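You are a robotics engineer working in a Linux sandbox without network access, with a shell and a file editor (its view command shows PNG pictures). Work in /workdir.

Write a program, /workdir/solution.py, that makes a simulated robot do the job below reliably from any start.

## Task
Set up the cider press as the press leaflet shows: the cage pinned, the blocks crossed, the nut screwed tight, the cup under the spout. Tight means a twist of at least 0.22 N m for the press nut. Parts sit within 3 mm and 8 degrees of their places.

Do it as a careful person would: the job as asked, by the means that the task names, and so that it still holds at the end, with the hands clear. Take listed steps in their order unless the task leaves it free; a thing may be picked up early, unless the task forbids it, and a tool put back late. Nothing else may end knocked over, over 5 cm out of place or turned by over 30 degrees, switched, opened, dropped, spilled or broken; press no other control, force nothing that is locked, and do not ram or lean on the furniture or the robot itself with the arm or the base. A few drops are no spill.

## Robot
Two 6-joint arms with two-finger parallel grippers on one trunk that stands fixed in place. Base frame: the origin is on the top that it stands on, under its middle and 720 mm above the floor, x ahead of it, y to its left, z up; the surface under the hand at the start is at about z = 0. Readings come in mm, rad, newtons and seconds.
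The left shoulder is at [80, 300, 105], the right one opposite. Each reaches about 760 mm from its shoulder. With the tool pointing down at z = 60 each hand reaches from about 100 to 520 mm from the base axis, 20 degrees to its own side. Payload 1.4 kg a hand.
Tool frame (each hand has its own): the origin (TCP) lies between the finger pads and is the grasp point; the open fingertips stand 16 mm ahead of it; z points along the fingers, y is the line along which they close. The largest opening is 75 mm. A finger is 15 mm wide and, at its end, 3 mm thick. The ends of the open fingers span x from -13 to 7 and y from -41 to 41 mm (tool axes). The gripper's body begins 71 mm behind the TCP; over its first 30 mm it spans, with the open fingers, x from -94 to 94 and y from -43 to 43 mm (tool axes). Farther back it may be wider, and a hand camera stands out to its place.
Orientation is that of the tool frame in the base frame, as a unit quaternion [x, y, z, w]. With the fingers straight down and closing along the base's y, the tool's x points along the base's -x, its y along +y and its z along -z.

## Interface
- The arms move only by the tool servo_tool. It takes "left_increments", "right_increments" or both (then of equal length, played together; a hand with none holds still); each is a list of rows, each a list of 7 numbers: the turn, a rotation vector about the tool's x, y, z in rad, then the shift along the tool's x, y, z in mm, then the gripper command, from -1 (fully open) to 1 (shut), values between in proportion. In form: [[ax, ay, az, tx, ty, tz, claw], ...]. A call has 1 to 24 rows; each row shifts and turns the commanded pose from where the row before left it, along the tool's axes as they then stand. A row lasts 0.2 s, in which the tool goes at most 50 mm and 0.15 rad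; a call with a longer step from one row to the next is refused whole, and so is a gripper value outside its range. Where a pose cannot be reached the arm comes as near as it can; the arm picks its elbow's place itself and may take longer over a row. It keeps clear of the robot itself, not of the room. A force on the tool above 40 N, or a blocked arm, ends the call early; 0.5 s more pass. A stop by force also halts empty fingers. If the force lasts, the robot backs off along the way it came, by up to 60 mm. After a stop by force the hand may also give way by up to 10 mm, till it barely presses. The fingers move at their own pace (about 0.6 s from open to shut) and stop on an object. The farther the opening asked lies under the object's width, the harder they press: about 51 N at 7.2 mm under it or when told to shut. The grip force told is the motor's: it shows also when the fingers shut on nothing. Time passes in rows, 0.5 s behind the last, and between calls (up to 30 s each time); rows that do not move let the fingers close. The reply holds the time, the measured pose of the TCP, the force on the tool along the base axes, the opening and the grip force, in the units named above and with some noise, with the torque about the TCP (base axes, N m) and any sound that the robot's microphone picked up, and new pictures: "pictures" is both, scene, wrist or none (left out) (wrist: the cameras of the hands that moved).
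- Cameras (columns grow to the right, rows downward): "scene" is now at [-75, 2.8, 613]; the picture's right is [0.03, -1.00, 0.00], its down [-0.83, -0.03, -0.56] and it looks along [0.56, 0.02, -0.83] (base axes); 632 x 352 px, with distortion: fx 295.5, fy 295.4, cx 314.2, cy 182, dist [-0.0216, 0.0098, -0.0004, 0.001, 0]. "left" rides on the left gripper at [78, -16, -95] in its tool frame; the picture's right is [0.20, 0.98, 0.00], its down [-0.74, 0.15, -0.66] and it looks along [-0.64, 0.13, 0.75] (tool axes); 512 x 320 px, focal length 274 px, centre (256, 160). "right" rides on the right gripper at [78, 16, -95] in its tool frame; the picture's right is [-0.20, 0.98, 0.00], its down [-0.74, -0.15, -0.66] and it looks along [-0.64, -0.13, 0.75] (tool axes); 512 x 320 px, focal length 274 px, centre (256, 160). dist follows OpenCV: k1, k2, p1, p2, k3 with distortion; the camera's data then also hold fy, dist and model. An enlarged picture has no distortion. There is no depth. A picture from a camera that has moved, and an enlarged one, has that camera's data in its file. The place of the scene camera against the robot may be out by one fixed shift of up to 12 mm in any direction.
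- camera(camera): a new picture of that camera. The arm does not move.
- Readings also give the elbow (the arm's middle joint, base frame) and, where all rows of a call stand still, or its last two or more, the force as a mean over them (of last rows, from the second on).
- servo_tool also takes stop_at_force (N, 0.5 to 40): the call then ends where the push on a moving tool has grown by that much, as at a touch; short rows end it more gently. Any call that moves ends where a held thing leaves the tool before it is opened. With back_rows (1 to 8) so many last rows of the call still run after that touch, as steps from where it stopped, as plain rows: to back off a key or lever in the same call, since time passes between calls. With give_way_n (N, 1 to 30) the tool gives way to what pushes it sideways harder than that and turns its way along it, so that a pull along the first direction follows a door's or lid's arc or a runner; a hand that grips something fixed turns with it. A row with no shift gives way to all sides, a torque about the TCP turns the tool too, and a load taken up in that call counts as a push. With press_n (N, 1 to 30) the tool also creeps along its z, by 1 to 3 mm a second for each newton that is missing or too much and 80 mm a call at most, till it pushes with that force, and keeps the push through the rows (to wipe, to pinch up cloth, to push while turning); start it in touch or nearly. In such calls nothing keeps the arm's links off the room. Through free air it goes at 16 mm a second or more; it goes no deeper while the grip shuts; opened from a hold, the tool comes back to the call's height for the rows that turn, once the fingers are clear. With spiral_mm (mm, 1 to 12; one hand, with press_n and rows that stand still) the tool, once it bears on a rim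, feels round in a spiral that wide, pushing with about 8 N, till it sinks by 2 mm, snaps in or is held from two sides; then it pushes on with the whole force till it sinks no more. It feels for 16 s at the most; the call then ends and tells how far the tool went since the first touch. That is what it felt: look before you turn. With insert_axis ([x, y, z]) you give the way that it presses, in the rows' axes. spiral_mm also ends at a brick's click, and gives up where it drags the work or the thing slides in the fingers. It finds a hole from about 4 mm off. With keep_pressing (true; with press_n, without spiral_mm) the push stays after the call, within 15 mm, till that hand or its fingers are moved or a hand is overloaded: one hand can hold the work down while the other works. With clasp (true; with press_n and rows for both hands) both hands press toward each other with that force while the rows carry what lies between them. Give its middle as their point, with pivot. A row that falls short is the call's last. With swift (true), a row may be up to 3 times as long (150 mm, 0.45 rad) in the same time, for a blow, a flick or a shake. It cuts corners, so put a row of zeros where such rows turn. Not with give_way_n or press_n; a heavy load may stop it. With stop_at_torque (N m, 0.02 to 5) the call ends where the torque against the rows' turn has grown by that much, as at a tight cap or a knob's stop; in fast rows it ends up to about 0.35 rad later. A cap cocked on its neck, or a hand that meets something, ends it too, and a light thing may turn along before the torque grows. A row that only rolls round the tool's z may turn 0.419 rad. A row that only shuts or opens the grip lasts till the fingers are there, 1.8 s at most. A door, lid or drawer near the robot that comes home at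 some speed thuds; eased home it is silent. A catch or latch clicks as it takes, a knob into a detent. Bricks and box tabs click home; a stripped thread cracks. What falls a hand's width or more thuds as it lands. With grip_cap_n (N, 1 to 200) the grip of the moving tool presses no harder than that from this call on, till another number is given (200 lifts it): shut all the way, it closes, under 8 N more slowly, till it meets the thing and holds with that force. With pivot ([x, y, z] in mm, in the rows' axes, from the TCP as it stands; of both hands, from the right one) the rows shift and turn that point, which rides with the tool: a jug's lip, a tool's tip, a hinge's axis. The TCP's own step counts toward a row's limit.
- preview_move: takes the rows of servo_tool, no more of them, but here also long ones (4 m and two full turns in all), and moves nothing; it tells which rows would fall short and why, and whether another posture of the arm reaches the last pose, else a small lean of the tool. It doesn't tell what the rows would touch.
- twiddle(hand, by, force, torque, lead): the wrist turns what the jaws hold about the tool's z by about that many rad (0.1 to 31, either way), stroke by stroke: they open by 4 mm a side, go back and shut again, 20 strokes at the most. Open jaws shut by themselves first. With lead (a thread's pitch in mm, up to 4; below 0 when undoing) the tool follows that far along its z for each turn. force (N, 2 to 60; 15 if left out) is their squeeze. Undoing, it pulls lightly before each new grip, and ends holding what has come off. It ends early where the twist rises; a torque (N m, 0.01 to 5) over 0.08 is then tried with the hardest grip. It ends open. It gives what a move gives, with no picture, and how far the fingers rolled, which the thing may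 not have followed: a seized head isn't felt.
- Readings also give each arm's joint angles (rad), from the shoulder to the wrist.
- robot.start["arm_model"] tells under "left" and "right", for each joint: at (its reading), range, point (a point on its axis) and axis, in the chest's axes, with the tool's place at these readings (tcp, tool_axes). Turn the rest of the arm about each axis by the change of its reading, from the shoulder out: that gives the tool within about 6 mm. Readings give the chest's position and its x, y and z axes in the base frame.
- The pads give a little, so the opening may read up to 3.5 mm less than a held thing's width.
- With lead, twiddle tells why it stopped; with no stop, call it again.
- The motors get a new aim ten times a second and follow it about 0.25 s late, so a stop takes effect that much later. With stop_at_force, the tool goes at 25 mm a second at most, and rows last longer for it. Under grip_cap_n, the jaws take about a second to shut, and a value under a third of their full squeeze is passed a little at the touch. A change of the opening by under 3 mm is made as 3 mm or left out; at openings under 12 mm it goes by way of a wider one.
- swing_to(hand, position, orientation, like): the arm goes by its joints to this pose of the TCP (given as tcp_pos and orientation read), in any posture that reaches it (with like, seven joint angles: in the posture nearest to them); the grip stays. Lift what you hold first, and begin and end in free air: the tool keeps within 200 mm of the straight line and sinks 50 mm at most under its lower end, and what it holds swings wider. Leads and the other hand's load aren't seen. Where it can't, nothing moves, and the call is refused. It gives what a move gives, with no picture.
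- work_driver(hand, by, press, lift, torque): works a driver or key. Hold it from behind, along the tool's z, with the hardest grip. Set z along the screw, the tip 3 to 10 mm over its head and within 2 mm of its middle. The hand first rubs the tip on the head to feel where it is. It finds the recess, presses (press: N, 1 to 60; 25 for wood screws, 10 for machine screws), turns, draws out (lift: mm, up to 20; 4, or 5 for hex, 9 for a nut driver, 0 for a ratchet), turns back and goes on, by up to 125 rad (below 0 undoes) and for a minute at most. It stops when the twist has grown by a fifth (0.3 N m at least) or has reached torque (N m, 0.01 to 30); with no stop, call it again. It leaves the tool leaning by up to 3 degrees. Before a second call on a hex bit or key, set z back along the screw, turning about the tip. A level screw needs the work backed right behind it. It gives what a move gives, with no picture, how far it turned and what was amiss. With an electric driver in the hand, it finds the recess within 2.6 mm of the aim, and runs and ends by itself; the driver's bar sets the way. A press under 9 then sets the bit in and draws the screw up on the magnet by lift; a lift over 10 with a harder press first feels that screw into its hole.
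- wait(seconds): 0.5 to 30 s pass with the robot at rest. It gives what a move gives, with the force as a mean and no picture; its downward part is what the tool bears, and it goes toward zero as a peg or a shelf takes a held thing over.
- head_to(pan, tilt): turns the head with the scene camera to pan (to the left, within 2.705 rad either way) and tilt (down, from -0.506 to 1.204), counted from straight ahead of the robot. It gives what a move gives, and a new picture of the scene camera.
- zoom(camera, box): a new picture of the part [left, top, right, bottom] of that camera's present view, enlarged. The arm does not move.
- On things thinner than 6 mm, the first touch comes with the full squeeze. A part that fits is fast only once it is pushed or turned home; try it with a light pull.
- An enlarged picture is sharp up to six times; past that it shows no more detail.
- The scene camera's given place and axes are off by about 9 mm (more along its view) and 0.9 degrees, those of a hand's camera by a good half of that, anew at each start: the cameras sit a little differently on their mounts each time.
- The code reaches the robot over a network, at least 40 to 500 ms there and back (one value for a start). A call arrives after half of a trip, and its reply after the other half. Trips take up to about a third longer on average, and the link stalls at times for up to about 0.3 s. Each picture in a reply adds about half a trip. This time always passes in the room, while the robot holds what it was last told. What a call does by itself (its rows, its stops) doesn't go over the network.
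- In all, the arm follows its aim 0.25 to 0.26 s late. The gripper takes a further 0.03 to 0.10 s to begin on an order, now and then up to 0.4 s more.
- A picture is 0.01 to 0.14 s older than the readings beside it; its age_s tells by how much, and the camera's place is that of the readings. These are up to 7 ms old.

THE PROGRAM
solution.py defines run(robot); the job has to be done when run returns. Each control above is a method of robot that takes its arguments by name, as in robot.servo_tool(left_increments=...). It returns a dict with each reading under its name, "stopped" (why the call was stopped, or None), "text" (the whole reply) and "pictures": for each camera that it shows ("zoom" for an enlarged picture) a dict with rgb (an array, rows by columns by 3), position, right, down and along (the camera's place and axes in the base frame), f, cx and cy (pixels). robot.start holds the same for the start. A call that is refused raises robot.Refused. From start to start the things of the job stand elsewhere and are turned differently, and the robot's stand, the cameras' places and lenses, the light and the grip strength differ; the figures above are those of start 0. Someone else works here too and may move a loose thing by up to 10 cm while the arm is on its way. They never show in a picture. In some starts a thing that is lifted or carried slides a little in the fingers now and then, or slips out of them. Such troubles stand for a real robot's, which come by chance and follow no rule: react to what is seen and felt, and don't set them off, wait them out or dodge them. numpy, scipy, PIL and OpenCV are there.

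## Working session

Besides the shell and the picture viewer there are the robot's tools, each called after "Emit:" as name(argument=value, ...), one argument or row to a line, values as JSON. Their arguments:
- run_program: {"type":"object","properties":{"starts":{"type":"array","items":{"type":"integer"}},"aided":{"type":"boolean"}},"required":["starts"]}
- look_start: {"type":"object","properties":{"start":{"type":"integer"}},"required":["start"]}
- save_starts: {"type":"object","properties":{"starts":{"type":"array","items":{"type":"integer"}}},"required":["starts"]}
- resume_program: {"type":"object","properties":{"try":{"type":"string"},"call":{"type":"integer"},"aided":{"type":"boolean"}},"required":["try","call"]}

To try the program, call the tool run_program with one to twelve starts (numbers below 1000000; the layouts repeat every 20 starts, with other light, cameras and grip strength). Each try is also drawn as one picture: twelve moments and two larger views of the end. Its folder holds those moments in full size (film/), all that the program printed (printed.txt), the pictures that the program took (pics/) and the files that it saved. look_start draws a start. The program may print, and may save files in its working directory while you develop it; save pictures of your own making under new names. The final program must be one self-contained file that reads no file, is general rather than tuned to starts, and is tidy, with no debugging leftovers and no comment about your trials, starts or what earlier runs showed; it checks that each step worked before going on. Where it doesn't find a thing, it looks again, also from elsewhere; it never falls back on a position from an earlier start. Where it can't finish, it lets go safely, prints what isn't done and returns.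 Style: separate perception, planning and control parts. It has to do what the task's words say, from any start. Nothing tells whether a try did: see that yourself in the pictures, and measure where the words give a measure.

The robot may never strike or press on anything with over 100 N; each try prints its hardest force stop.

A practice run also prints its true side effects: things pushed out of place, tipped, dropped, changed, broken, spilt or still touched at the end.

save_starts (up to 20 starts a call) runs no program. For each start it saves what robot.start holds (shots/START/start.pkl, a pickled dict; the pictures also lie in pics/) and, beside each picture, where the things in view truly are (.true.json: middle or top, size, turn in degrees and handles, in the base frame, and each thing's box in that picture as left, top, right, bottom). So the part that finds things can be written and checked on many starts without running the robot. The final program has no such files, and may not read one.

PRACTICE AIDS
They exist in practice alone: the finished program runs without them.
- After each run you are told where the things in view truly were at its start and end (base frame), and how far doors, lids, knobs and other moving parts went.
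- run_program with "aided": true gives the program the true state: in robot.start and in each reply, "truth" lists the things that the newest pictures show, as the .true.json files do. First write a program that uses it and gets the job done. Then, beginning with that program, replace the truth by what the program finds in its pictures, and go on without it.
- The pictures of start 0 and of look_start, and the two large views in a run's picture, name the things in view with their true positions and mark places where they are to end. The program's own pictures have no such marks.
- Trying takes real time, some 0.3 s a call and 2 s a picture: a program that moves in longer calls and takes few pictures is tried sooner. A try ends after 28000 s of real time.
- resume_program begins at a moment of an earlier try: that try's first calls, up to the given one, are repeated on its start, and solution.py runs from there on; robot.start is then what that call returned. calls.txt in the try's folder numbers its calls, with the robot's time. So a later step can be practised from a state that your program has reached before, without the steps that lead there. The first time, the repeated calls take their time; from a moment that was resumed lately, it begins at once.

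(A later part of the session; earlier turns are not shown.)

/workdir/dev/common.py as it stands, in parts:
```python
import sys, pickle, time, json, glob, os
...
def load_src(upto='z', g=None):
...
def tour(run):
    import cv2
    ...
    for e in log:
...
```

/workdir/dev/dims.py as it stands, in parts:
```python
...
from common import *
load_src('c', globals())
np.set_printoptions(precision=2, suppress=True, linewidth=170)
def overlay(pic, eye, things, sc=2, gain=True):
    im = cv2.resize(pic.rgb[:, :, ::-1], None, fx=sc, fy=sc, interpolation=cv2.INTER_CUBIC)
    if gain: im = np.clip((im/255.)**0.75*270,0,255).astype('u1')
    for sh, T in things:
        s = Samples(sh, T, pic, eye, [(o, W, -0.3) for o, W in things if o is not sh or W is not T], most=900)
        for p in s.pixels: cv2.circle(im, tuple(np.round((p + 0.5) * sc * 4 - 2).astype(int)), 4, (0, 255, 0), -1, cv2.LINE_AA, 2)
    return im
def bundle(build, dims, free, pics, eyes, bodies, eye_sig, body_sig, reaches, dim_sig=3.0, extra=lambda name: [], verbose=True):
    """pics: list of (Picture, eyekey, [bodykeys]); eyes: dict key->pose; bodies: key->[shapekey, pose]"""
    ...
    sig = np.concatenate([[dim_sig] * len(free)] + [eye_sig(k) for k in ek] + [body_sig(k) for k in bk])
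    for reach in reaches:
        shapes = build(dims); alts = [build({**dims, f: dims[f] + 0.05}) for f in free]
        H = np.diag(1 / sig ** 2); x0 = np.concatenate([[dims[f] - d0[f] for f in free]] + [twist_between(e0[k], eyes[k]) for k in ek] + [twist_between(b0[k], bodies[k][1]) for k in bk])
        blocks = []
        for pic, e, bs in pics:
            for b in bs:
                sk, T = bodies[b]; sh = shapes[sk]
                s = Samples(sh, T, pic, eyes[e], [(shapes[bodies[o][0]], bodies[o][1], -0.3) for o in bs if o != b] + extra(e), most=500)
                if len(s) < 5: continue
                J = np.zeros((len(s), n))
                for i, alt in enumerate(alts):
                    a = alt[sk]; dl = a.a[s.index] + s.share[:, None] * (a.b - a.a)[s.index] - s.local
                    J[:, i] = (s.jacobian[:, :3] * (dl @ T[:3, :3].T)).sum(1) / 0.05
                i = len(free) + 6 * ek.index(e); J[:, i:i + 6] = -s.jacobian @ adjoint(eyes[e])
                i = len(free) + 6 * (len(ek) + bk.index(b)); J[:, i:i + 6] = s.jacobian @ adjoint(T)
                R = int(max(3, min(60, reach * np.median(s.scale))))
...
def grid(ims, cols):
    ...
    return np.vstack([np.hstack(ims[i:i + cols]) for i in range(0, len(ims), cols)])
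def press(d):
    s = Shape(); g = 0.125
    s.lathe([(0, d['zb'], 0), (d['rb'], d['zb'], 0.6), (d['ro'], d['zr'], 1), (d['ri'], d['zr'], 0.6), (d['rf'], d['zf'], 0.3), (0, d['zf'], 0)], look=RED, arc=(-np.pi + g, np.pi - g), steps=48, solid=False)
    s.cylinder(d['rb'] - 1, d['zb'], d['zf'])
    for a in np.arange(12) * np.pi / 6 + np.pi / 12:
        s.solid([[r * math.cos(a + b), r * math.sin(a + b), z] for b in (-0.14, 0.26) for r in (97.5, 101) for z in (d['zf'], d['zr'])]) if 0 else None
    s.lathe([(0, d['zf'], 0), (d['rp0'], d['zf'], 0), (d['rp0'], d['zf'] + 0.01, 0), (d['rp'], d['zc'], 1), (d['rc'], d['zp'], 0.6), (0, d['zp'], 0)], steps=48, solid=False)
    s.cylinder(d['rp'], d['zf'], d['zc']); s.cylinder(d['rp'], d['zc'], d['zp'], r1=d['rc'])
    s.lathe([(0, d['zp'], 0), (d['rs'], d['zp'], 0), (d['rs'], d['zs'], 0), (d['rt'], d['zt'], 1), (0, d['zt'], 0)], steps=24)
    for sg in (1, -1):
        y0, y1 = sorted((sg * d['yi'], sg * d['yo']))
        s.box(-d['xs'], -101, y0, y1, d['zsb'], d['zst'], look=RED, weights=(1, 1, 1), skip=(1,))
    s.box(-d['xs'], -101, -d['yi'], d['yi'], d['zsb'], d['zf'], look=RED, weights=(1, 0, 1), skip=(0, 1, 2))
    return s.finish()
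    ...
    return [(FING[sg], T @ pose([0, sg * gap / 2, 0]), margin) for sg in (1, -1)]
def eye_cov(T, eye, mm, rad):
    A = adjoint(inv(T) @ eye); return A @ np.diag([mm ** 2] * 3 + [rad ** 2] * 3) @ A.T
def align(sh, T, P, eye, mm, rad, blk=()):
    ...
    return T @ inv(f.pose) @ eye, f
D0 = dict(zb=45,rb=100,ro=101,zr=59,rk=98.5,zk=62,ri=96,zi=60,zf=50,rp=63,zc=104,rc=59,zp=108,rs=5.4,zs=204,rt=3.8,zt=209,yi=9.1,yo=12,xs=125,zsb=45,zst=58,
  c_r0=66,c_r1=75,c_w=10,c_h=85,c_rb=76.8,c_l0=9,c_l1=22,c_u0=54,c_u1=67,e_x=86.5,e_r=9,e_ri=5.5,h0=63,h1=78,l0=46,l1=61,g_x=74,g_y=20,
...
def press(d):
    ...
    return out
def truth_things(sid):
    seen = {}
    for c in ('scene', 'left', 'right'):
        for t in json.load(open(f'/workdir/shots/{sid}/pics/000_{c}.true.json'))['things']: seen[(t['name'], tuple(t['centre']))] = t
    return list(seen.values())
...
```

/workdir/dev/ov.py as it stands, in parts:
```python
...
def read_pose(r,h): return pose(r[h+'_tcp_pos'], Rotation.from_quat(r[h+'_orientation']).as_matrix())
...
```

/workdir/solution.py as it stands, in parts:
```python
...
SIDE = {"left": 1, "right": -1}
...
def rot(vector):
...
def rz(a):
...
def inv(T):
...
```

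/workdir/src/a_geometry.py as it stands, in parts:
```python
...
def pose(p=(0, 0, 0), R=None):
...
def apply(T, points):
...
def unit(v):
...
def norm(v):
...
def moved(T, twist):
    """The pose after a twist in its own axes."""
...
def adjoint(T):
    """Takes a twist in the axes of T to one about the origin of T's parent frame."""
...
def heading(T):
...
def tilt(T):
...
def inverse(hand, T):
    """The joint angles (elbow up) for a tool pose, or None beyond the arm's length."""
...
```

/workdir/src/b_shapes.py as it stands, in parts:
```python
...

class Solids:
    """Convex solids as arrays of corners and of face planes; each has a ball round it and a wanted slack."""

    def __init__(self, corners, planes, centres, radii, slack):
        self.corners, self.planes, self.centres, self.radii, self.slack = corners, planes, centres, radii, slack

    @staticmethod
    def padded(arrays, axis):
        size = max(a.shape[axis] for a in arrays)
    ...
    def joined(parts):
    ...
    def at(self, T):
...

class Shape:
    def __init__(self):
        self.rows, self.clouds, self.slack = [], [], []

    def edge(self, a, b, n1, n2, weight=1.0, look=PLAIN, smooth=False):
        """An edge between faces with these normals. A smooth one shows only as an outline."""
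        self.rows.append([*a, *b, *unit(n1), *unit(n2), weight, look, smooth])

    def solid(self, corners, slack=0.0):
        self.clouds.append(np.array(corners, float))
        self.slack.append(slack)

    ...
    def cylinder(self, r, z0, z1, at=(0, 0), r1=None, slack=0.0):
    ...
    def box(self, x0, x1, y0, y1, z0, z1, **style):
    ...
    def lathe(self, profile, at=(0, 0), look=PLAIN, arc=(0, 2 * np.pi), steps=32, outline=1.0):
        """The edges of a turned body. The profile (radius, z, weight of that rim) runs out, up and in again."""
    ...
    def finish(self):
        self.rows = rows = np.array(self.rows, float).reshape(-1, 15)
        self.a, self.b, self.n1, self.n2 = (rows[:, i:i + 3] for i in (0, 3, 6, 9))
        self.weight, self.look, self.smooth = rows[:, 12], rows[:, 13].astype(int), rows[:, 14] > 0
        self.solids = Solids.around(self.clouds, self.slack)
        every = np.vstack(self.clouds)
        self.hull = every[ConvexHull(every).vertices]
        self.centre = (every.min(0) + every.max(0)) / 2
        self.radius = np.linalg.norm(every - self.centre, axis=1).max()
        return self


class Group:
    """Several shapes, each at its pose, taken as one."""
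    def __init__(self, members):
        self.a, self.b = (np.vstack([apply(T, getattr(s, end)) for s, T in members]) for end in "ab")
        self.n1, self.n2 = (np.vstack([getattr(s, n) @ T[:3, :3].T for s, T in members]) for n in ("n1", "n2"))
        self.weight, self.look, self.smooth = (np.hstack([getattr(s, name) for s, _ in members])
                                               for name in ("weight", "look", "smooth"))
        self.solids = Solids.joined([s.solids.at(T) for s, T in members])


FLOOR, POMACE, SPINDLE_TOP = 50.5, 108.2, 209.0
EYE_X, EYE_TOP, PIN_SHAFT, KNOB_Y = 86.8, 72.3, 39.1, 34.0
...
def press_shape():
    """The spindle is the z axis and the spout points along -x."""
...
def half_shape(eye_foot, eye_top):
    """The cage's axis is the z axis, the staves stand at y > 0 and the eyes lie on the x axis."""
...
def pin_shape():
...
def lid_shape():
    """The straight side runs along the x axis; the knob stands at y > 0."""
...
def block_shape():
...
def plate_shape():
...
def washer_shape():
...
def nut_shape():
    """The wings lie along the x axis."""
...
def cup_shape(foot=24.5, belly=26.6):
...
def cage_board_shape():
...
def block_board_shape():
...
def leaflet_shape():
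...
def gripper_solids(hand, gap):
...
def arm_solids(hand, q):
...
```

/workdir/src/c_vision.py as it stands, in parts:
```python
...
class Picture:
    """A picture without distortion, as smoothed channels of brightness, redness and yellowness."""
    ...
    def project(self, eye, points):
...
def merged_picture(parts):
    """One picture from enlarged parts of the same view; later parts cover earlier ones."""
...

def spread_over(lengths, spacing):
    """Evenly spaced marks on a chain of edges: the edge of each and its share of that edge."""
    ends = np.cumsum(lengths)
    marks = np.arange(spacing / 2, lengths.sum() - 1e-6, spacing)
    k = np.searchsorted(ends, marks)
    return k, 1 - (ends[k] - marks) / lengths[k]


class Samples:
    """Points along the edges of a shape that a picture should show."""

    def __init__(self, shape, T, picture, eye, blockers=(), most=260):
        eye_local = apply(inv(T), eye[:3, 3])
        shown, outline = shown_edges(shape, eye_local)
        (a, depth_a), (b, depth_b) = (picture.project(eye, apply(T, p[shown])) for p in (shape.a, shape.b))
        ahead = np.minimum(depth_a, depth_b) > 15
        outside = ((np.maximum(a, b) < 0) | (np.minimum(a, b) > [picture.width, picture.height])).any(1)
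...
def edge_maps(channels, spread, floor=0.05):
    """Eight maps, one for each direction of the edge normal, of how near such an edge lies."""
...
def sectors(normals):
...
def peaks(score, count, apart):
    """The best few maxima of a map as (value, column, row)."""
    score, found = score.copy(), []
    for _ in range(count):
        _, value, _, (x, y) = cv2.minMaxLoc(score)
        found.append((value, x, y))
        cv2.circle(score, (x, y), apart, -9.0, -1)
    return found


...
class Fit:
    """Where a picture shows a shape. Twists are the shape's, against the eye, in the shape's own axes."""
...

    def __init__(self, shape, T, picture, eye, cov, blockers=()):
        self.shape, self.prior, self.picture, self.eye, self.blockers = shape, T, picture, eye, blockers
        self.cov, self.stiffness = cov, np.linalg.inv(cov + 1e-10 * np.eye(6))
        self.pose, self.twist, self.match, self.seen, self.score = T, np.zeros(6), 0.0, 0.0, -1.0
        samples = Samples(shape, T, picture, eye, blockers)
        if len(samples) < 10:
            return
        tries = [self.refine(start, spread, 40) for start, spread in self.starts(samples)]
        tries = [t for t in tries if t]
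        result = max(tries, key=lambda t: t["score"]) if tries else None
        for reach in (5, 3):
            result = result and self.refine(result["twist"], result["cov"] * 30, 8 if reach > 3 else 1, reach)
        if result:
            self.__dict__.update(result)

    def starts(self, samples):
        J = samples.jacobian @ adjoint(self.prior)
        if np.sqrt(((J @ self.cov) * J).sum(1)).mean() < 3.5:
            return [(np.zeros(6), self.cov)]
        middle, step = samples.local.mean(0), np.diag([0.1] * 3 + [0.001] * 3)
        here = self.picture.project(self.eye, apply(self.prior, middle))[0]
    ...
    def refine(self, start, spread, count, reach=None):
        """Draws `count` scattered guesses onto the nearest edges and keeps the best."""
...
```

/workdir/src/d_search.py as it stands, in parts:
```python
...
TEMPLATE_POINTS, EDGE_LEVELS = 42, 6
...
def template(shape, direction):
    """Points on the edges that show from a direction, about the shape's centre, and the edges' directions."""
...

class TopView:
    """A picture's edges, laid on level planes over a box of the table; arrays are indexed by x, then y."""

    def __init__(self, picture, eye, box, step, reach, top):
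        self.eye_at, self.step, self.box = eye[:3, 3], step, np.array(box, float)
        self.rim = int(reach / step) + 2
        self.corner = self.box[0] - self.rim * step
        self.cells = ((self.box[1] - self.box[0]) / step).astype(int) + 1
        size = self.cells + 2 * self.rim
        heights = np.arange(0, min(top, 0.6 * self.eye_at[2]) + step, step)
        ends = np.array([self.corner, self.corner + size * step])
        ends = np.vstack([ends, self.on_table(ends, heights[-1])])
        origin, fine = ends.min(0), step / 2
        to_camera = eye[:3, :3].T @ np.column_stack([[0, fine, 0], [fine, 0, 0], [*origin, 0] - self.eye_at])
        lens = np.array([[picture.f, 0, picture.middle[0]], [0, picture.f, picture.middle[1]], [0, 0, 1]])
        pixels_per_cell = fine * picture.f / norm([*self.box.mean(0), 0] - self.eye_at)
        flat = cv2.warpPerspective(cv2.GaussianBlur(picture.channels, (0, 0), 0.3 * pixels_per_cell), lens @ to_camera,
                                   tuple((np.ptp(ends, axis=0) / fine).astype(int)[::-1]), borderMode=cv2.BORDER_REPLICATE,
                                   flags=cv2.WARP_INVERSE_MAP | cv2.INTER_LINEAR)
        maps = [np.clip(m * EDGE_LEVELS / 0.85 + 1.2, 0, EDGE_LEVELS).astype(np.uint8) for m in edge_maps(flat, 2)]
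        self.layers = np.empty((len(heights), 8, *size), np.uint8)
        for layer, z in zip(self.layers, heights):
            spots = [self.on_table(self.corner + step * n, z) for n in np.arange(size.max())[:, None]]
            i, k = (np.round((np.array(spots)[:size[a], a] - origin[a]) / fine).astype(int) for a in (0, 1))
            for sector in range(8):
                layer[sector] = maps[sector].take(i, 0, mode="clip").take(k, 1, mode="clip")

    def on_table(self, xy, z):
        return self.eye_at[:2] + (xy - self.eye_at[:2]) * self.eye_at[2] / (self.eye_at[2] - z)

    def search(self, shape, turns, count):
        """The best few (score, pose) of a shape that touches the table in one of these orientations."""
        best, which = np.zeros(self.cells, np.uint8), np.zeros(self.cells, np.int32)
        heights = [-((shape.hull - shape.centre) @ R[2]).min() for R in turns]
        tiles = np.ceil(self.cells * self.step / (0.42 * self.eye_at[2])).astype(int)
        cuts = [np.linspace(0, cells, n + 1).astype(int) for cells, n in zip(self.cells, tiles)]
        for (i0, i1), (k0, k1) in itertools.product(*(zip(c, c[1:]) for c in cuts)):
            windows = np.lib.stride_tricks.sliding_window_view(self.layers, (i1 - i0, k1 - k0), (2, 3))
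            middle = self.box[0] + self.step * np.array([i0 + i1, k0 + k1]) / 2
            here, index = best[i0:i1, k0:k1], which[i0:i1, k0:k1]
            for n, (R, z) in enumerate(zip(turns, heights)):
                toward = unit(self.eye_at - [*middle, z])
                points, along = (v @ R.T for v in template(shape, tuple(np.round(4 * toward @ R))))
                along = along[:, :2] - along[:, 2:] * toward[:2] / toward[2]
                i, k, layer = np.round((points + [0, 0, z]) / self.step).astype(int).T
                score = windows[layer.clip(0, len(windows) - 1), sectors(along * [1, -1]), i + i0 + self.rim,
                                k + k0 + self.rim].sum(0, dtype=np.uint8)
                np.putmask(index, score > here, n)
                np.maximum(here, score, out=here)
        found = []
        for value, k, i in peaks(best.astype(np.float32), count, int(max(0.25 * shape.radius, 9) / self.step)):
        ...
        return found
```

```bash
cd /workdir; python - <<'E'
s=open('src/b_shapes.py').read()
s=s.replace("""        self.radius = np.linalg.norm(every - self.centre, axis=1).max()
""","""        self.radius = np.linalg.norm(every - self.centre, axis=1).max()
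        self.spread = np.linalg.norm((every - self.centre)[:, :2], axis=1).max()
        k, share = spread_over(np.linalg.norm(self.b - self.a, axis=1), 4.0)
        self.skin = np.vstack([self.hull, self.a[k] + share[:, None] * (self.b - self.a)[k]])
""")
s=s.replace("""        self.solids = Solids.joined([s.solids.at(T) for s, T in members])
""","""        self.solids = Solids.joined([s.solids.at(T) for s, T in members])
        self.centre = self.a.mean(0)
        self.radius = np.linalg.norm(self.a - self.centre, axis=1).max()
""")
v=open('src/c_vision.py').read()
a=v.index('def spread_over'); b=v.index('class Samples:')
so=v[a:b]; v=v[:a]+v[b:]
s=s.replace('class Solids:',so+'class Solids:',1)
s=s.replace('''

class Shape:
''','''
    def top_under(self, points):
        """The height of the highest solid under or over each point, and 0 where there is none."""
        side = self.planes[..., :2] @ points[:, :2].T + self.planes[..., 3:]
        rise = self.planes[..., 2:3]
        cut = -side / np.where(abs(rise) < 1e-6, 1e-6, rise)
        top, foot = np.where(rise > -1e-6, cut, np.inf).min(1), np.where(rise > -1e-6, -np.inf, cut).max(1)
        return np.where(top > foot, top, 0).max(0)


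class Shape:
''',1)
s+='''

class Kind:
    """A sort of thing. `folds` is how often it looks the same in a full turn (0: it is round);
    `lean` is how far it may tilt where it lies on a board's edge."""

    def __init__(self, name, shape, folds=1, count=1, lean=0.0, cell=3.0, contrast=0.05):
        self.name, self.shape, self.folds, self.count = name, shape, folds, count
        self.lean, self.cell, self.contrast, self.twin = lean, cell, contrast, None


PRESS = Kind("press", press_shape())
LEAFLET = Kind("leaflet", leaflet_shape(), cell=6.0, contrast=0.25)
LOW_HALF = Kind("low-eyed half", half_shape(40.7, 55.3), lean=0.3)
HIGH_HALF = Kind("high-eyed half", half_shape(57.2, EYE_TOP), lean=0.3)
PIN = Kind("pin", pin_shape(), folds=0, count=2)
LID = Kind("lid", lid_shape(), count=2, lean=0.2)
BLOCK = Kind("block", block_shape(), folds=2, count=4, lean=0.4)
PLATE = Kind("plate", plate_shape(), folds=2, lean=0.3)
WASHER = Kind("washer", washer_shape(), folds=0, lean=0.65)
NUT = Kind("nut", nut_shape(), folds=2, lean=0.5)
CUP = Kind("cup", cup_shape(), folds=0, lean=0.45)
CAGE_BOARD = Kind("cage board", cage_board_shape())
BLOCK_BOARD = Kind("block board", block_board_shape())
LOW_HALF.twin, HIGH_HALF.twin = HIGH_HALF, LOW_HALF
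BOARDS = (CAGE_BOARD, BLOCK_BOARD)
FIXTURES = (PRESS, LEAFLET) + BOARDS
PARTS = (HIGH_HALF, LOW_HALF, CUP, PLATE, NUT, BLOCK, LID, WASHER, PIN)
'''
open('src/b_shapes.py','w').write(s); open('src/c_vision.py','w').write(v)

d=open('src/d_search.py').read()
a=d.index('class TopView:')
d=d[:a]+'''class TopView:
    """A picture's edges, laid on level planes over a box of the table; arrays are indexed by x, then y."""

    def __init__(self, picture, eye, box, cell, contrast):
        self.picture, self.eye, self.eye_at, self.cell, self.box = picture, eye, eye[:3, 3], cell, np.array(box, float)
        self.cells = ((self.box[1] - self.box[0]) / cell).astype(int) + 1
        self.rim = 52 if cell < 4 else 40
        corner, size = self.box[0] - self.rim * cell, self.cells + 2 * self.rim
        heights = np.arange(0, min(45 * cell, 0.55 * self.eye_at[2]) + cell, cell)
        spots = corner + cell * np.arange(size.max())[:, None]
        spots = [self.eye_at[:2] + (spots - self.eye_at[:2]) * self.eye_at[2] / (self.eye_at[2] - z) for z in heights]
        ends = np.array([s[n, [0, 1]] for s in (spots[0], spots[-1]) for n in (0, size - 1)])
        origin, fine = np.maximum(ends.min(0), corner - 200), cell / 2
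        self.size = tuple(((np.minimum(ends.max(0), corner + size * cell + 200) - origin) / fine).astype(int)[::-1])
        self.index = [[np.round((s[:size[a], a] - origin[a]) / fine).astype(int) for a in (0, 1)] for s in spots]
        lens = np.array([[picture.f, 0, picture.middle[0]], [0, picture.f, picture.middle[1]], [0, 0, 1]])
        self.to_picture = lens @ eye[:3, :3].T @ np.column_stack([[0, fine, 0], [fine, 0, 0], [*origin, 0] - self.eye_at])
        blur = 0.3 * fine * picture.f / norm([*self.box.mean(0), 0] - self.eye_at)
        flat = self.flattened(cv2.GaussianBlur(picture.channels, (0, 0), blur), cv2.BORDER_REPLICATE)
        maps = [np.clip(m * EDGE_LEVELS / 0.85 + 1.2, 0, EDGE_LEVELS).astype(np.uint8) for m in edge_maps(flat, 2, contrast)]
        self.layers = np.array([[m.take(i, 0, mode="clip").take(k, 1, mode="clip") for m in maps] for i, k in self.index])

    def flattened(self, image, border):
        return cv2.warpPerspective(image, self.to_picture, self.size, borderMode=border,
                                   flags=cv2.WARP_INVERSE_MAP | cv2.INTER_LINEAR)

    def erase(self, solids):
        """Lets what these solids cover in the picture count neither for nor against a shape."""
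        free = np.ones((self.picture.height, self.picture.width), np.uint8)
        for pixels, depth in zip(*self.picture.project(self.eye, solids.corners)):
            if depth.min() > 20:
                outline = cv2.convexHull(pixels.astype(np.int32))
                cv2.fillConvexPoly(free, outline, 0)
                cv2.polylines(free, [outline], True, 0, 5)
        free = self.flattened(free, cv2.BORDER_CONSTANT)
        for layer, (i, k) in zip(self.layers, self.index):
            keep = free.take(i, 0, mode="clip").take(k, 1, mode="clip")
            layer *= keep
            layer += 2 - 2 * keep

    def search(self, shape, turns, count):
        """The likeliest few poses of a shape that touches the table in one of these orientations."""
        heights = [-((shape.hull - shape.centre) @ R[2]).min() for R in turns]
        tiles = np.ceil(self.cells * self.cell / max(0.42 * self.eye_at[2], 100)).astype(int)
        cuts = [np.linspace(0, cells, n + 1).astype(int) for cells, n in zip(self.cells, tiles)]
        found = []
        for (i0, i1), (k0, k1) in itertools.product(*(zip(c, c[1:]) for c in cuts)):
            windows = np.lib.stride_tricks.sliding_window_view(self.layers, (i1 - i0, k1 - k0), (2, 3))
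            middle = self.box[0] + self.cell * np.array([i0 + i1, k0 + k1]) / 2
            for R, z in zip(turns, heights):
                toward = unit(self.eye_at - [*middle, z])
                points, along = (v @ R.T for v in template(shape, tuple(np.round(4 * toward @ R))))
                along = along[:, :2] - along[:, 2:] * toward[:2] / toward[2]
                i, k = np.round(points[:, :2] / self.cell).astype(int).clip(-self.rim, self.rim).T + self.rim
                layer = np.round((points[:, 2] + z) / self.cell).astype(int).clip(0, len(windows) - 1)
                score = windows[layer, sectors(along * [1, -1]), i + i0, k + k0].sum(0, dtype=np.uint8)
                for value, k, i in peaks(score, 1 if len(turns) > 3 else 3, 4):
                    found.append((value, np.array([*(self.box[0] + self.cell * np.array([i + i0, k + k0])), z]), R))
        poses = []
        for _, centre, R in sorted(found, key=lambda f: -f[0])[:60 * count]:
            T = pose(centre - R @ shape.centre, R)
            moves = [np.linalg.norm(apply(T - other, shape.hull), axis=1).max() for other in poses]
            if min(moves, default=np.inf) > 0.17 * shape.radius + 8 and sum(m < shape.radius for m in moves) < 3:
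                poses.append(T)
            if len(poses) == count:
                break
        return poses


@functools.lru_cache(None)
def orientations(kind, tilted):
    """The ways that a thing of this kind may stand: level, or tilted by a board's edge."""
    fineness = kind.cell * (3.2 if tilted else 2.2) / kind.shape.spread
    count = math.ceil(2 * np.pi / kind.folds / fineness) if kind.folds else 1
    yaws = [rz(2 * np.pi * n / count / max(kind.folds, 1)) for n in range(count)]
    if not tilted:
        return yaws
    rings = round(kind.lean / max(0.14, 5 / kind.shape.radius))
    return [rot(kind.lean * ring / (rings + 0.3) * rz(a)[0]) @ R for ring in range(1, rings + 1)
            for a in np.arange(6 * ring) * np.pi / (3 * ring) for R in yaws]


def about(centre, cov):
    """The covariance of a pose's twist, from that of a twist about a point of it."""
    A = adjoint(pose(centre))
    return A @ cov @ A.T


def sighting_cov(shape, T, eye, across, along, turn):
    """A covariance that is wide along the line of sight."""
    ray = unit(apply(inv(T), eye[:3, 3]) - shape.centre)
    cov = np.diag([across ** 2] * 3 + [turn ** 2] * 3)
    cov[:3, :3] += along ** 2 * np.outer(ray, ray)
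    return about(shape.centre, cov)


class Finder:
    """Searches one picture for things, over a box of the table."""

    def __init__(self, picture, eye, box, blockers):
        self.picture, self.eye, self.box, self.blockers, self.views = picture, eye, box, list(blockers), {}

    def view(self, kind):
        key = (kind.cell, kind.contrast)
        if key not in self.views:
            self.views[key] = TopView(self.picture, self.eye, self.box, *key)
            self.views[key].erase(Solids.joined([solids for solids, _ in self.blockers]))
        return self.views[key]

    def explain(self, solids):
        self.blockers.append((solids, -0.3))
        for view in self.views.values():
            view.erase(solids)

    def fit(self, kind, T):
        cov = sighting_cov(kind.shape, T, self.eye, 3, 12, 0.02 + 3.5 / kind.shape.radius)
        return Fit(kind.shape, T, self.picture, self.eye, cov, self.blockers, shifts=False)

    def best(self, kind, turns, hints=(), count=6):
        fits = [self.fit(kind, T) for T in [*hints, *self.view(kind).search(kind.shape, turns, count)]]
        return max(fits, key=lambda fit: fit.evidence)
'''
open('src/d_search.py','w').write(d)
v=open('src/c_vision.py').read()
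v=v.replace("cov, blockers=()):\n        self.shape, self.prior","cov, blockers=(), shifts=True):\n        self.shape, self.prior")
v=v.replace("        tries = [self.refine(start, spread, 40) for start, spread in self.starts(samples)]\n","        starts = self.starts(samples) if shifts else [(np.zeros(6), cov)]\n        tries = [self.refine(start, spread, 40) for start, spread in starts]\n")
v=v.replace("""            self.__dict__.update(result)
""","""            self.__dict__.update(result)

    @property
    def evidence(self):
        \"\"\"The match, made smaller where little of the shape shows.\"\"\"
        return self.score * min(1.0, 0.4 + 0.75 * self.seen)
""")
v=v.replace("cv2.circle(score, (x, y), apart, -9.0, -1)","cv2.circle(score, (x, y), apart, -9, -1)")
open('src/c_vision.py','w').write(v)
E
cat > dev/det0.py <<'E'
import sys; sys.path.insert(0,'/workdir/dev')
from common import *
load_src('d', globals())
np.set_printoptions(precision=1, suppress=True, linewidth=170)
from ov import read_pose
def robot_solids(r):
    out=[]
    for h in SIDE:
        T=read_pose(r,h); out+=[gripper_solids(h,round(r[h+'_finger_gap'])).at(T),arm_solids(h,inverse(h,T))]
    return Solids.joined(out)
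def draw(P,eye,things,blk=()):
    im=P.rgb[:,:,::-1].copy()
    for sh,T in things:
        s=Samples(sh,T,P,eye,[(o.solids.at(W),-0.3) for o,W in things if W is not T],most=700)
        for p in s.pixels: cv2.circle(im,tuple(np.round(p*4).astype(int)),4,(0,255,0),-1,cv2.LINE_AA,2)
    return im
if __name__=='__main__':
  for sid in map(int,sys.argv[1:]):
    t=tour(f'007_start{sid}'); t0=time.time(); P=merged_picture([t['s']]+[t['m%d'%i] for i in range(6)])
    F=Finder(P,P.told,[(60,-580),(660,580)],[(robot_solids(t['s']['r']),3)]); things=[]; print('--',sid)
    for kind in (PRESS,LEAFLET)+PARTS+BOARDS:
        line=''
        for n in range(kind.count):
            t1=time.time(); f=F.best(kind,orientations(kind,False)); line+=' | %.2f/%.2f(%d,%d,%d,%d)'%(f.score,f.seen,*f.pose[:2,3],np.degrees(heading(f.pose)),np.degrees(tilt(f.pose)))
            if kind.lean and f.evidence<0.6:
                g=F.best(kind,orientations(kind,True)); line+=' T%.2f'%g.evidence
                if g.evidence>f.evidence: f=g
            if kind.twin: line+=' twin %.2f'%F.fit(kind.twin,f.pose).score
            line+=' %.1fs'%(time.time()-t1)
            things.append((kind.shape,f.pose)); F.explain(kind.shape.solids.at(f.pose))
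        g=F.best(kind,orientations(kind,False))
        print('%-14s'%kind.name,line,' || next %.2f'%g.evidence)
    cv2.imwrite('/workdir/tmp/a%d.png'%sid,draw(P,P.told,things)[int(P.height*0.12):int(P.height*0.72),int(P.width*0.12):int(P.width*0.88)])
E
python dev/det0.py 4 0 1
```

```text
-- 4
press           | 0.71/1.00(307,-157,161,1) 0.6s  || next 0.27
leaflet         | 0.67/0.76(633,-427,-1,1) 0.4s  || next 0.51
high-eyed half  | 0.74/1.00(377,287,177,1) twin 0.70 0.3s  || next 0.44
low-eyed half   | 0.39/0.88(313,392,27,9) T0.77 twin 0.70 2.5s  || next 0.21
cup             | 0.60/1.00(528,-10,0,2) 0.1s  || next 0.35
plate           | 0.79/1.00(467,-338,89,1) 0.1s  || next 0.48
nut             | 0.73/1.00(486,-486,89,2) 0.1s  || next 0.35
block           | 0.81/1.00(224,-390,100,2) 0.1s | 0.79/1.00(408,-346,87,3) 0.1s | 0.80/1.00(354,-345,88,3) 0.1s | 0.76/1.00(296,-340,89,1) 0.1s  || next 0.59
lid             | 0.67/1.00(274,-495,117,1) 0.2s | 0.67/0.50(364,-483,-90,2) T0.52 0.7s  || next 0.42
washer          | 0.74/1.00(529,142,-4,3) 0.1s  || next 0.44
pin             | 0.67/1.00(321,162,0,1) 0.1s | 0.59/1.00(259,162,0,2) 0.1s  || next 0.43
cage board      | 0.62/0.93(356,267,-1,0) 0.4s  || next 0.46
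block board     | 0.52/0.60(360,-443,-91,2) 0.4s  || next 0.41
-- 0
press           | 0.72/1.00(247,-109,0,1) 0.8s  || next 0.26
leaflet         | 0.75/0.74(548,-396,0,1) 0.3s  || next 0.51
high-eyed half  | 0.70/1.00(308,345,-179,1) twin 0.68 0.3s  || next 0.43
low-eyed half   | 0.63/0.43(393,477,55,7) T0.49 twin 0.57 2.2s  || next 0.25
cup             | 0.57/1.00(513,69,5,1) T0.55 0.2s  || next 0.32
plate           | 0.76/1.00(402,-289,91,3) 0.1s  || next 0.45
nut             | 0.77/1.00(501,-127,69,5) 0.1s  || next 0.32
block           | 0.74/1.00(419,-109,101,2) 0.1s | 0.72/1.00(285,-297,90,3) 0.1s | 0.69/1.00(339,-296,90,3) 0.1s | 0.66/1.00(231,-298,91,2) 0.1s  || next 0.55
lid             | 0.67/1.00(171,-514,26,1) 0.2s | 0.58/1.00(302,-435,-88,2) T0.59 0.7s  || next 0.33
washer          | 0.84/1.00(140,109,2,3) 0.1s  || next 0.37
pin             | 0.62/1.00(257,215,0,4) 0.1s | 0.56/1.00(199,217,0,3) 0.1s  || next 0.43
cage board      | 0.62/0.77(288,323,0,1) 0.4s  || next 0.46
block board     | 0.50/0.74(323,-397,-88,1) 0.4s  || next 0.41
-- 1
press           | 0.74/1.00(280,-143,0,0) 0.5s  || next 0.23
leaflet         | 0.79/0.69(586,-426,0,0) 0.3s  || next 0.52
high-eyed half  | 0.74/1.00(339,306,-177,0) twin 0.71 0.3s  || next 0.43
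low-eyed half   | 0.52/0.78(314,404,25,10) T0.75 twin 0.70 3.0s  || next 0.20
cup             | 0.70/1.00(428,151,0,0) 0.1s  || next 0.32
plate           | 0.78/1.00(437,-328,94,2) 0.1s  || next 0.46
nut             | 0.79/1.00(551,-162,91,2) 0.1s  || next 0.29
block           | 0.82/1.00(376,-340,92,1) 0.1s | 0.79/1.00(323,-343,92,1) 0.1s | 0.77/1.00(270,-347,93,1) 0.1s | 0.75/0.90(170,-441,37,8) 0.1s  || next 0.55
lid             | 0.71/0.75(345,-481,-86,1) 0.2s | 0.50/1.00(247,-484,-86,0) T0.49 0.7s  || next 0.41
washer          | 0.84/1.00(148,96,2,1) 0.1s  || next 0.67
pin             | 0.68/1.00(291,177,0,2) 0.1s | 0.64/1.00(232,172,0,2) 0.1s  || next 0.44
cage board      | 0.60/0.87(320,285,2,0) 0.4s  || next 0.41
block board     | 0.62/0.71(330,-419,3,0) 0.4s  || next 0.39
```

```bash
cd /workdir; ls runs/005_start2 runs/006_start3 | tr '\n' ' '; python dev/mont.py tmp/m.png 4 0.9 1 runs/005_start2/im_*.png
```

```text
runs/005_start2: calls.txt film film.png im_ca.png im_ca_0.png im_ca_1.png im_ca_2.png im_cb.png im_cb_0.png im_cb_1.png im_cb_2.png im_cd.png im_cd_0.png log.pkl pics printed.txt solution.py  runs/006_start3: calls.txt film film.png im_r1.png im_r1_0.png im_r1_1.png im_r1_2.png im_r1_3.png im_r2.png im_r2_0.png im_r2_1.png im_r2_2.png im_r2_3.png im_r2_4.png im_s.png im_s_cup.png im_s_hi.png im_s_lo.png im_s_pins.png im_s_plate.png im_s_press.png im_s_washer.png log.pkl pics printed.txt solution.py 
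```

View /workdir/tmp/a1.png

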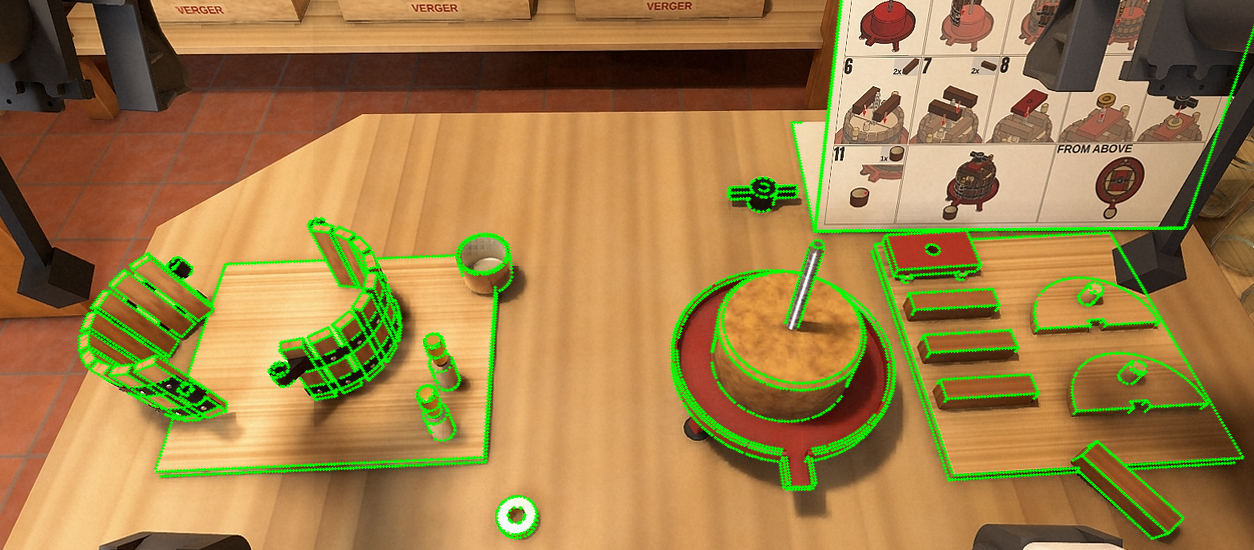

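View /workdir/tmp/m.png

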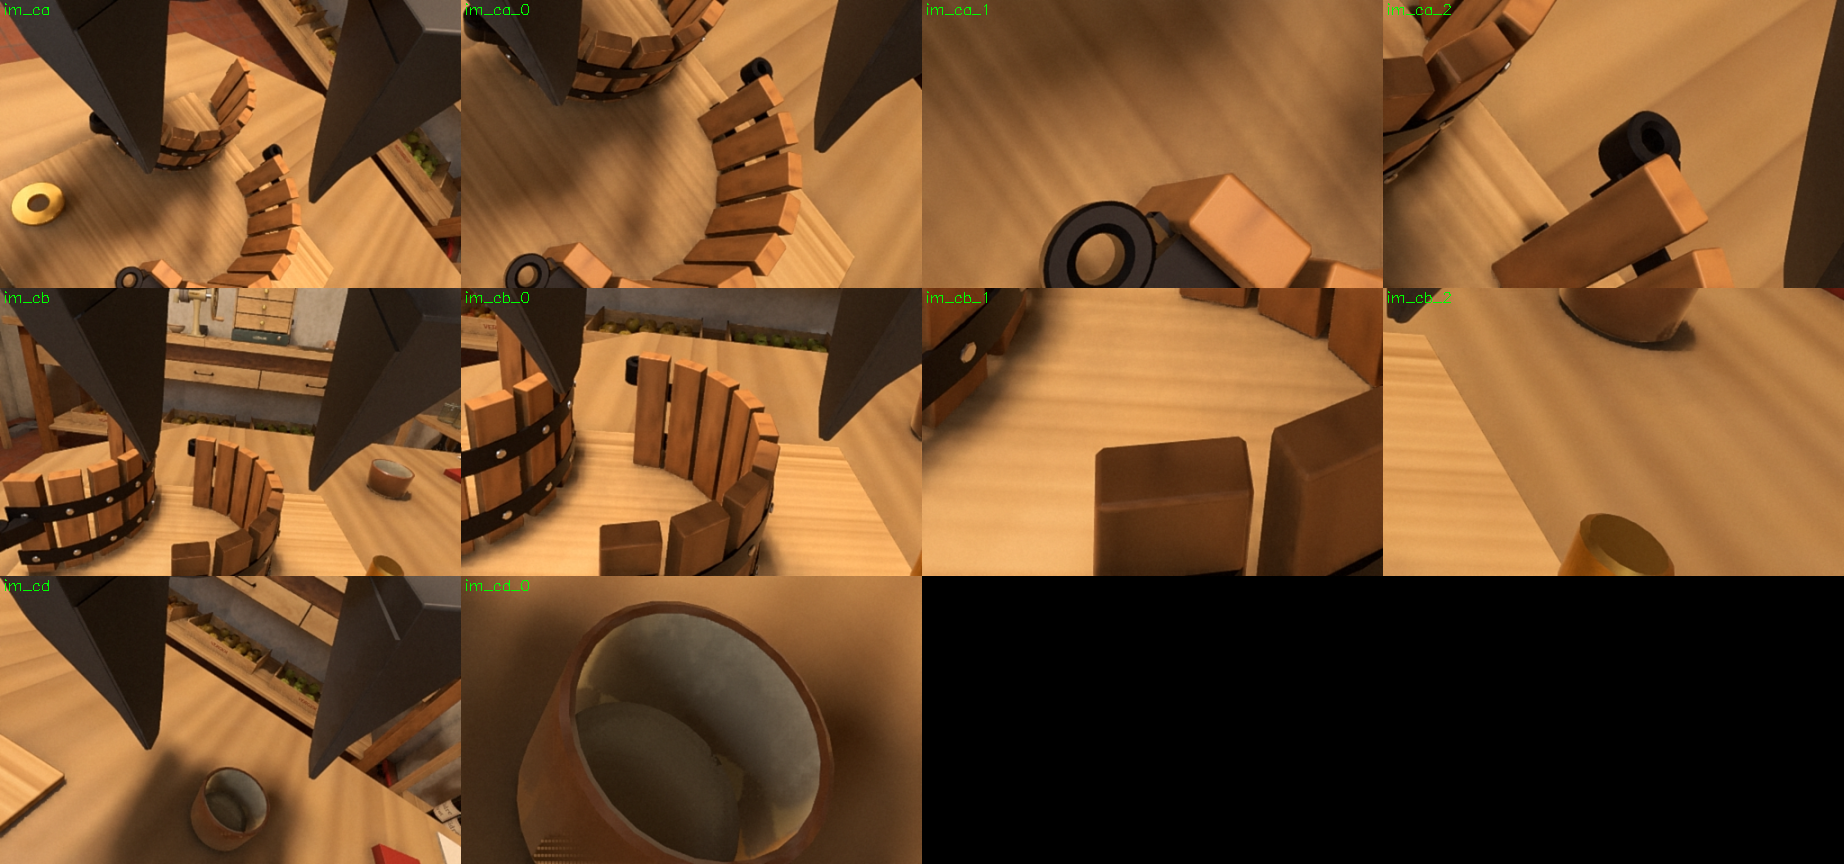

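```bash
cd /workdir; cp dev/dims.py old/dims_old.py; python - <<'E'
s=open('dev/dims.py').read()
a=s.index('def press(d):'); b=s.index('def eye_cov'); c=s.index('D0 = dict'); d=s.index('def truth_things')
s=s[:a]+s[b:c]+s[d:]
s=s.replace("[(o, W, -0.3) for o, W in things if o is not sh or W is not T]","[(o.solids.at(W), -0.3) for o, W in things if o is not sh or W is not T]")
s=s.replace("[(shapes[bodies[o][0]], bodies[o][1], -0.3) for o in bs if o != b]","[(shapes[bodies[o][0]].solids.at(bodies[o][1]), -0.3) for o in bs if o != b]")
s=s.replace("load_src('c'","load_src('d'")
open('dev/dims.py','w').write(s)
E
cat > dev/cup.py <<'E'
from dims import *
def mk(d):
    s=Shape(); s.lathe([(0,0.2,0),(d['foot'],0.2,0.3),(d['belly'],d['zb'],0.6),(d['ro'],d['zt'],1),(d['ri'],d['zt'],1),(d['rf'],d['zf'],0.5),(0,d['zf'],0)],steps=24)
    for a in np.arange(12)*np.pi/6: s.solid([[r*math.cos(a+b),r*math.sin(a+b),z] for b in (-0.262,0.262) for r,z in((d['rf']+0.9,3),(d['belly']-0.5,3),(d['ri']+0.9,38),(d['ro']-.3,38))])
    s.cylinder(24,0.5,3)
    return {'cup':s.finish()}
D=dict(foot=24.5,belly=26.6,zb=3.4,ro=27.9,ri=25.15,zt=38,rf=24,zf=4)
_,eyes,B=pickle.load(open('/workdir/tmp/cal3.pkl','rb')); pics=[]; bodies={}
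for sid in eyes:
    t=tour(f'007_start{sid}'); P=merged_picture([t['s']]+[t['m%d'%i] for i in range(6)])
    tt=[x for x in truth_things(sid) if x['name']=='tasting cup']
    if not tt or tt[0]['tilt']>0: continue
    T=pose([*tt[0]['centre'][:2],tt[0]['foot_top_z'][0]]); f=Fit(CUP.shape,T,P,eyes[sid],np.diag([2,2,.1,1e-3,1e-3,1e-3])**2)
    print(sid,'%.2f'%f.match,(f.pose-T)[:2,3],tt[0]['yaw'], rz(-np.radians(tt[0]['yaw']))@(f.pose-T)[:3,3]); bodies[sid]=['cup',f.pose]; pics.append((P,sid,[sid]))
eyes={k:eyes[k] for k in bodies}
for run,name,sid in (('005_start2','cd_0',2),('006_start3','s_cup',3)):
    t=tour(run); P=Picture(t[name],'x'); tt=[x for x in truth_things(sid) if x['name']=='tasting cup'][0]
    T=pose([*tt['centre'][:2],tt['foot_top_z'][0]])
    best=None
    for i in range(30):
        e=moved(P.told,np.random.randn(6)*[8,8,12,.01,.01,.02]*(i>0)); e,f=align(CUP.shape,T,P,e,10,0.02)
        if best is None or f.match>best[1].match: best=(e,f)
    print(name,best[1].match); eyes[name]=best[0]; bodies[name]=['cup',T]; pics.append((P,name,[name]))
bundle(mk,D,['foot','belly','zb','ro','ri','rf','zf'],pics,eyes,bodies,lambda k:[3]*3+[0.02]*3 if isinstance(k,str) else [.1]*3+[1e-4]*3,lambda k:[.7,.7,.1,1e-3,1e-3,1e-3],[3,2,1.5,1],dim_sig=2)
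ims=[]
for P,e,b in pics[-5:]:
    im=overlay(P,eyes[e],[(mk(D)['cup'],bodies[e][1])],sc=1 if isinstance(e,str) else 4)
    if not isinstance(e,str):
        u,v=(P.project(eyes[e],apply(bodies[e][1],[0,0,19]))[0]*4).astype(int); im=im[v-170:v+170,u-200:u+200]
    ims.append(im)
cv2.imwrite('/workdir/tmp/m.png',grid(ims,3))
E
cd dev; python cup.py
```

```text
0 0.53 [-0.26  0.22] -32.0 [-0.33  0.05 -0.01]
1 0.66 [0.68 0.89] -21.0 [ 0.32  1.07 -0.01]
4 0.63 [-0.01  0.44] 1.0 [ 0.    0.44 -0.  ]
6 0.65 [0.37 0.75] 155.0 [-0.02 -0.84 -0.01]
7 0.52 [-0.58  0.09] -98.0 [-0.01 -0.59 -0.01]
8 0.70 [0.03 0.22] 125.0 [ 0.16 -0.15 -0.01]
9 0.64 [-0.16 -0.14] -131.0 [ 0.21 -0.03 -0.  ]
10 0.57 [0.75 1.07] 29.0 [ 1.17  0.58 -0.  ]
11 0.63 [0.42 0.25] 41.0 [ 0.48 -0.09 -0.  ]
12 0.61 [-0.26  0.37] 125.0 [ 0.45 -0.   -0.  ]
13 0.58 [-0.41  0.39] -151.0 [ 0.17 -0.54  0.  ]
14 0.51 [0.36 0.67] 142.0 [ 0.13 -0.75 -0.01]
cd_0 0.7209581810957062
s_cup 0.6941165900129647
good [0.62 0.83 0.71 0.88 0.8  0.9  0.82 0.66 0.8  0.86 0.76 0.71 0.74 0.77]
{'foot': '22.31~0.40', 'belly': '25.88~0.15', 'zb': '4.97~0.41', 'ro': '27.90~0.06', 'ri': '25.08~0.05', 'rf': '25.15~0.09', 'zf': '3.31~0.19'}
```

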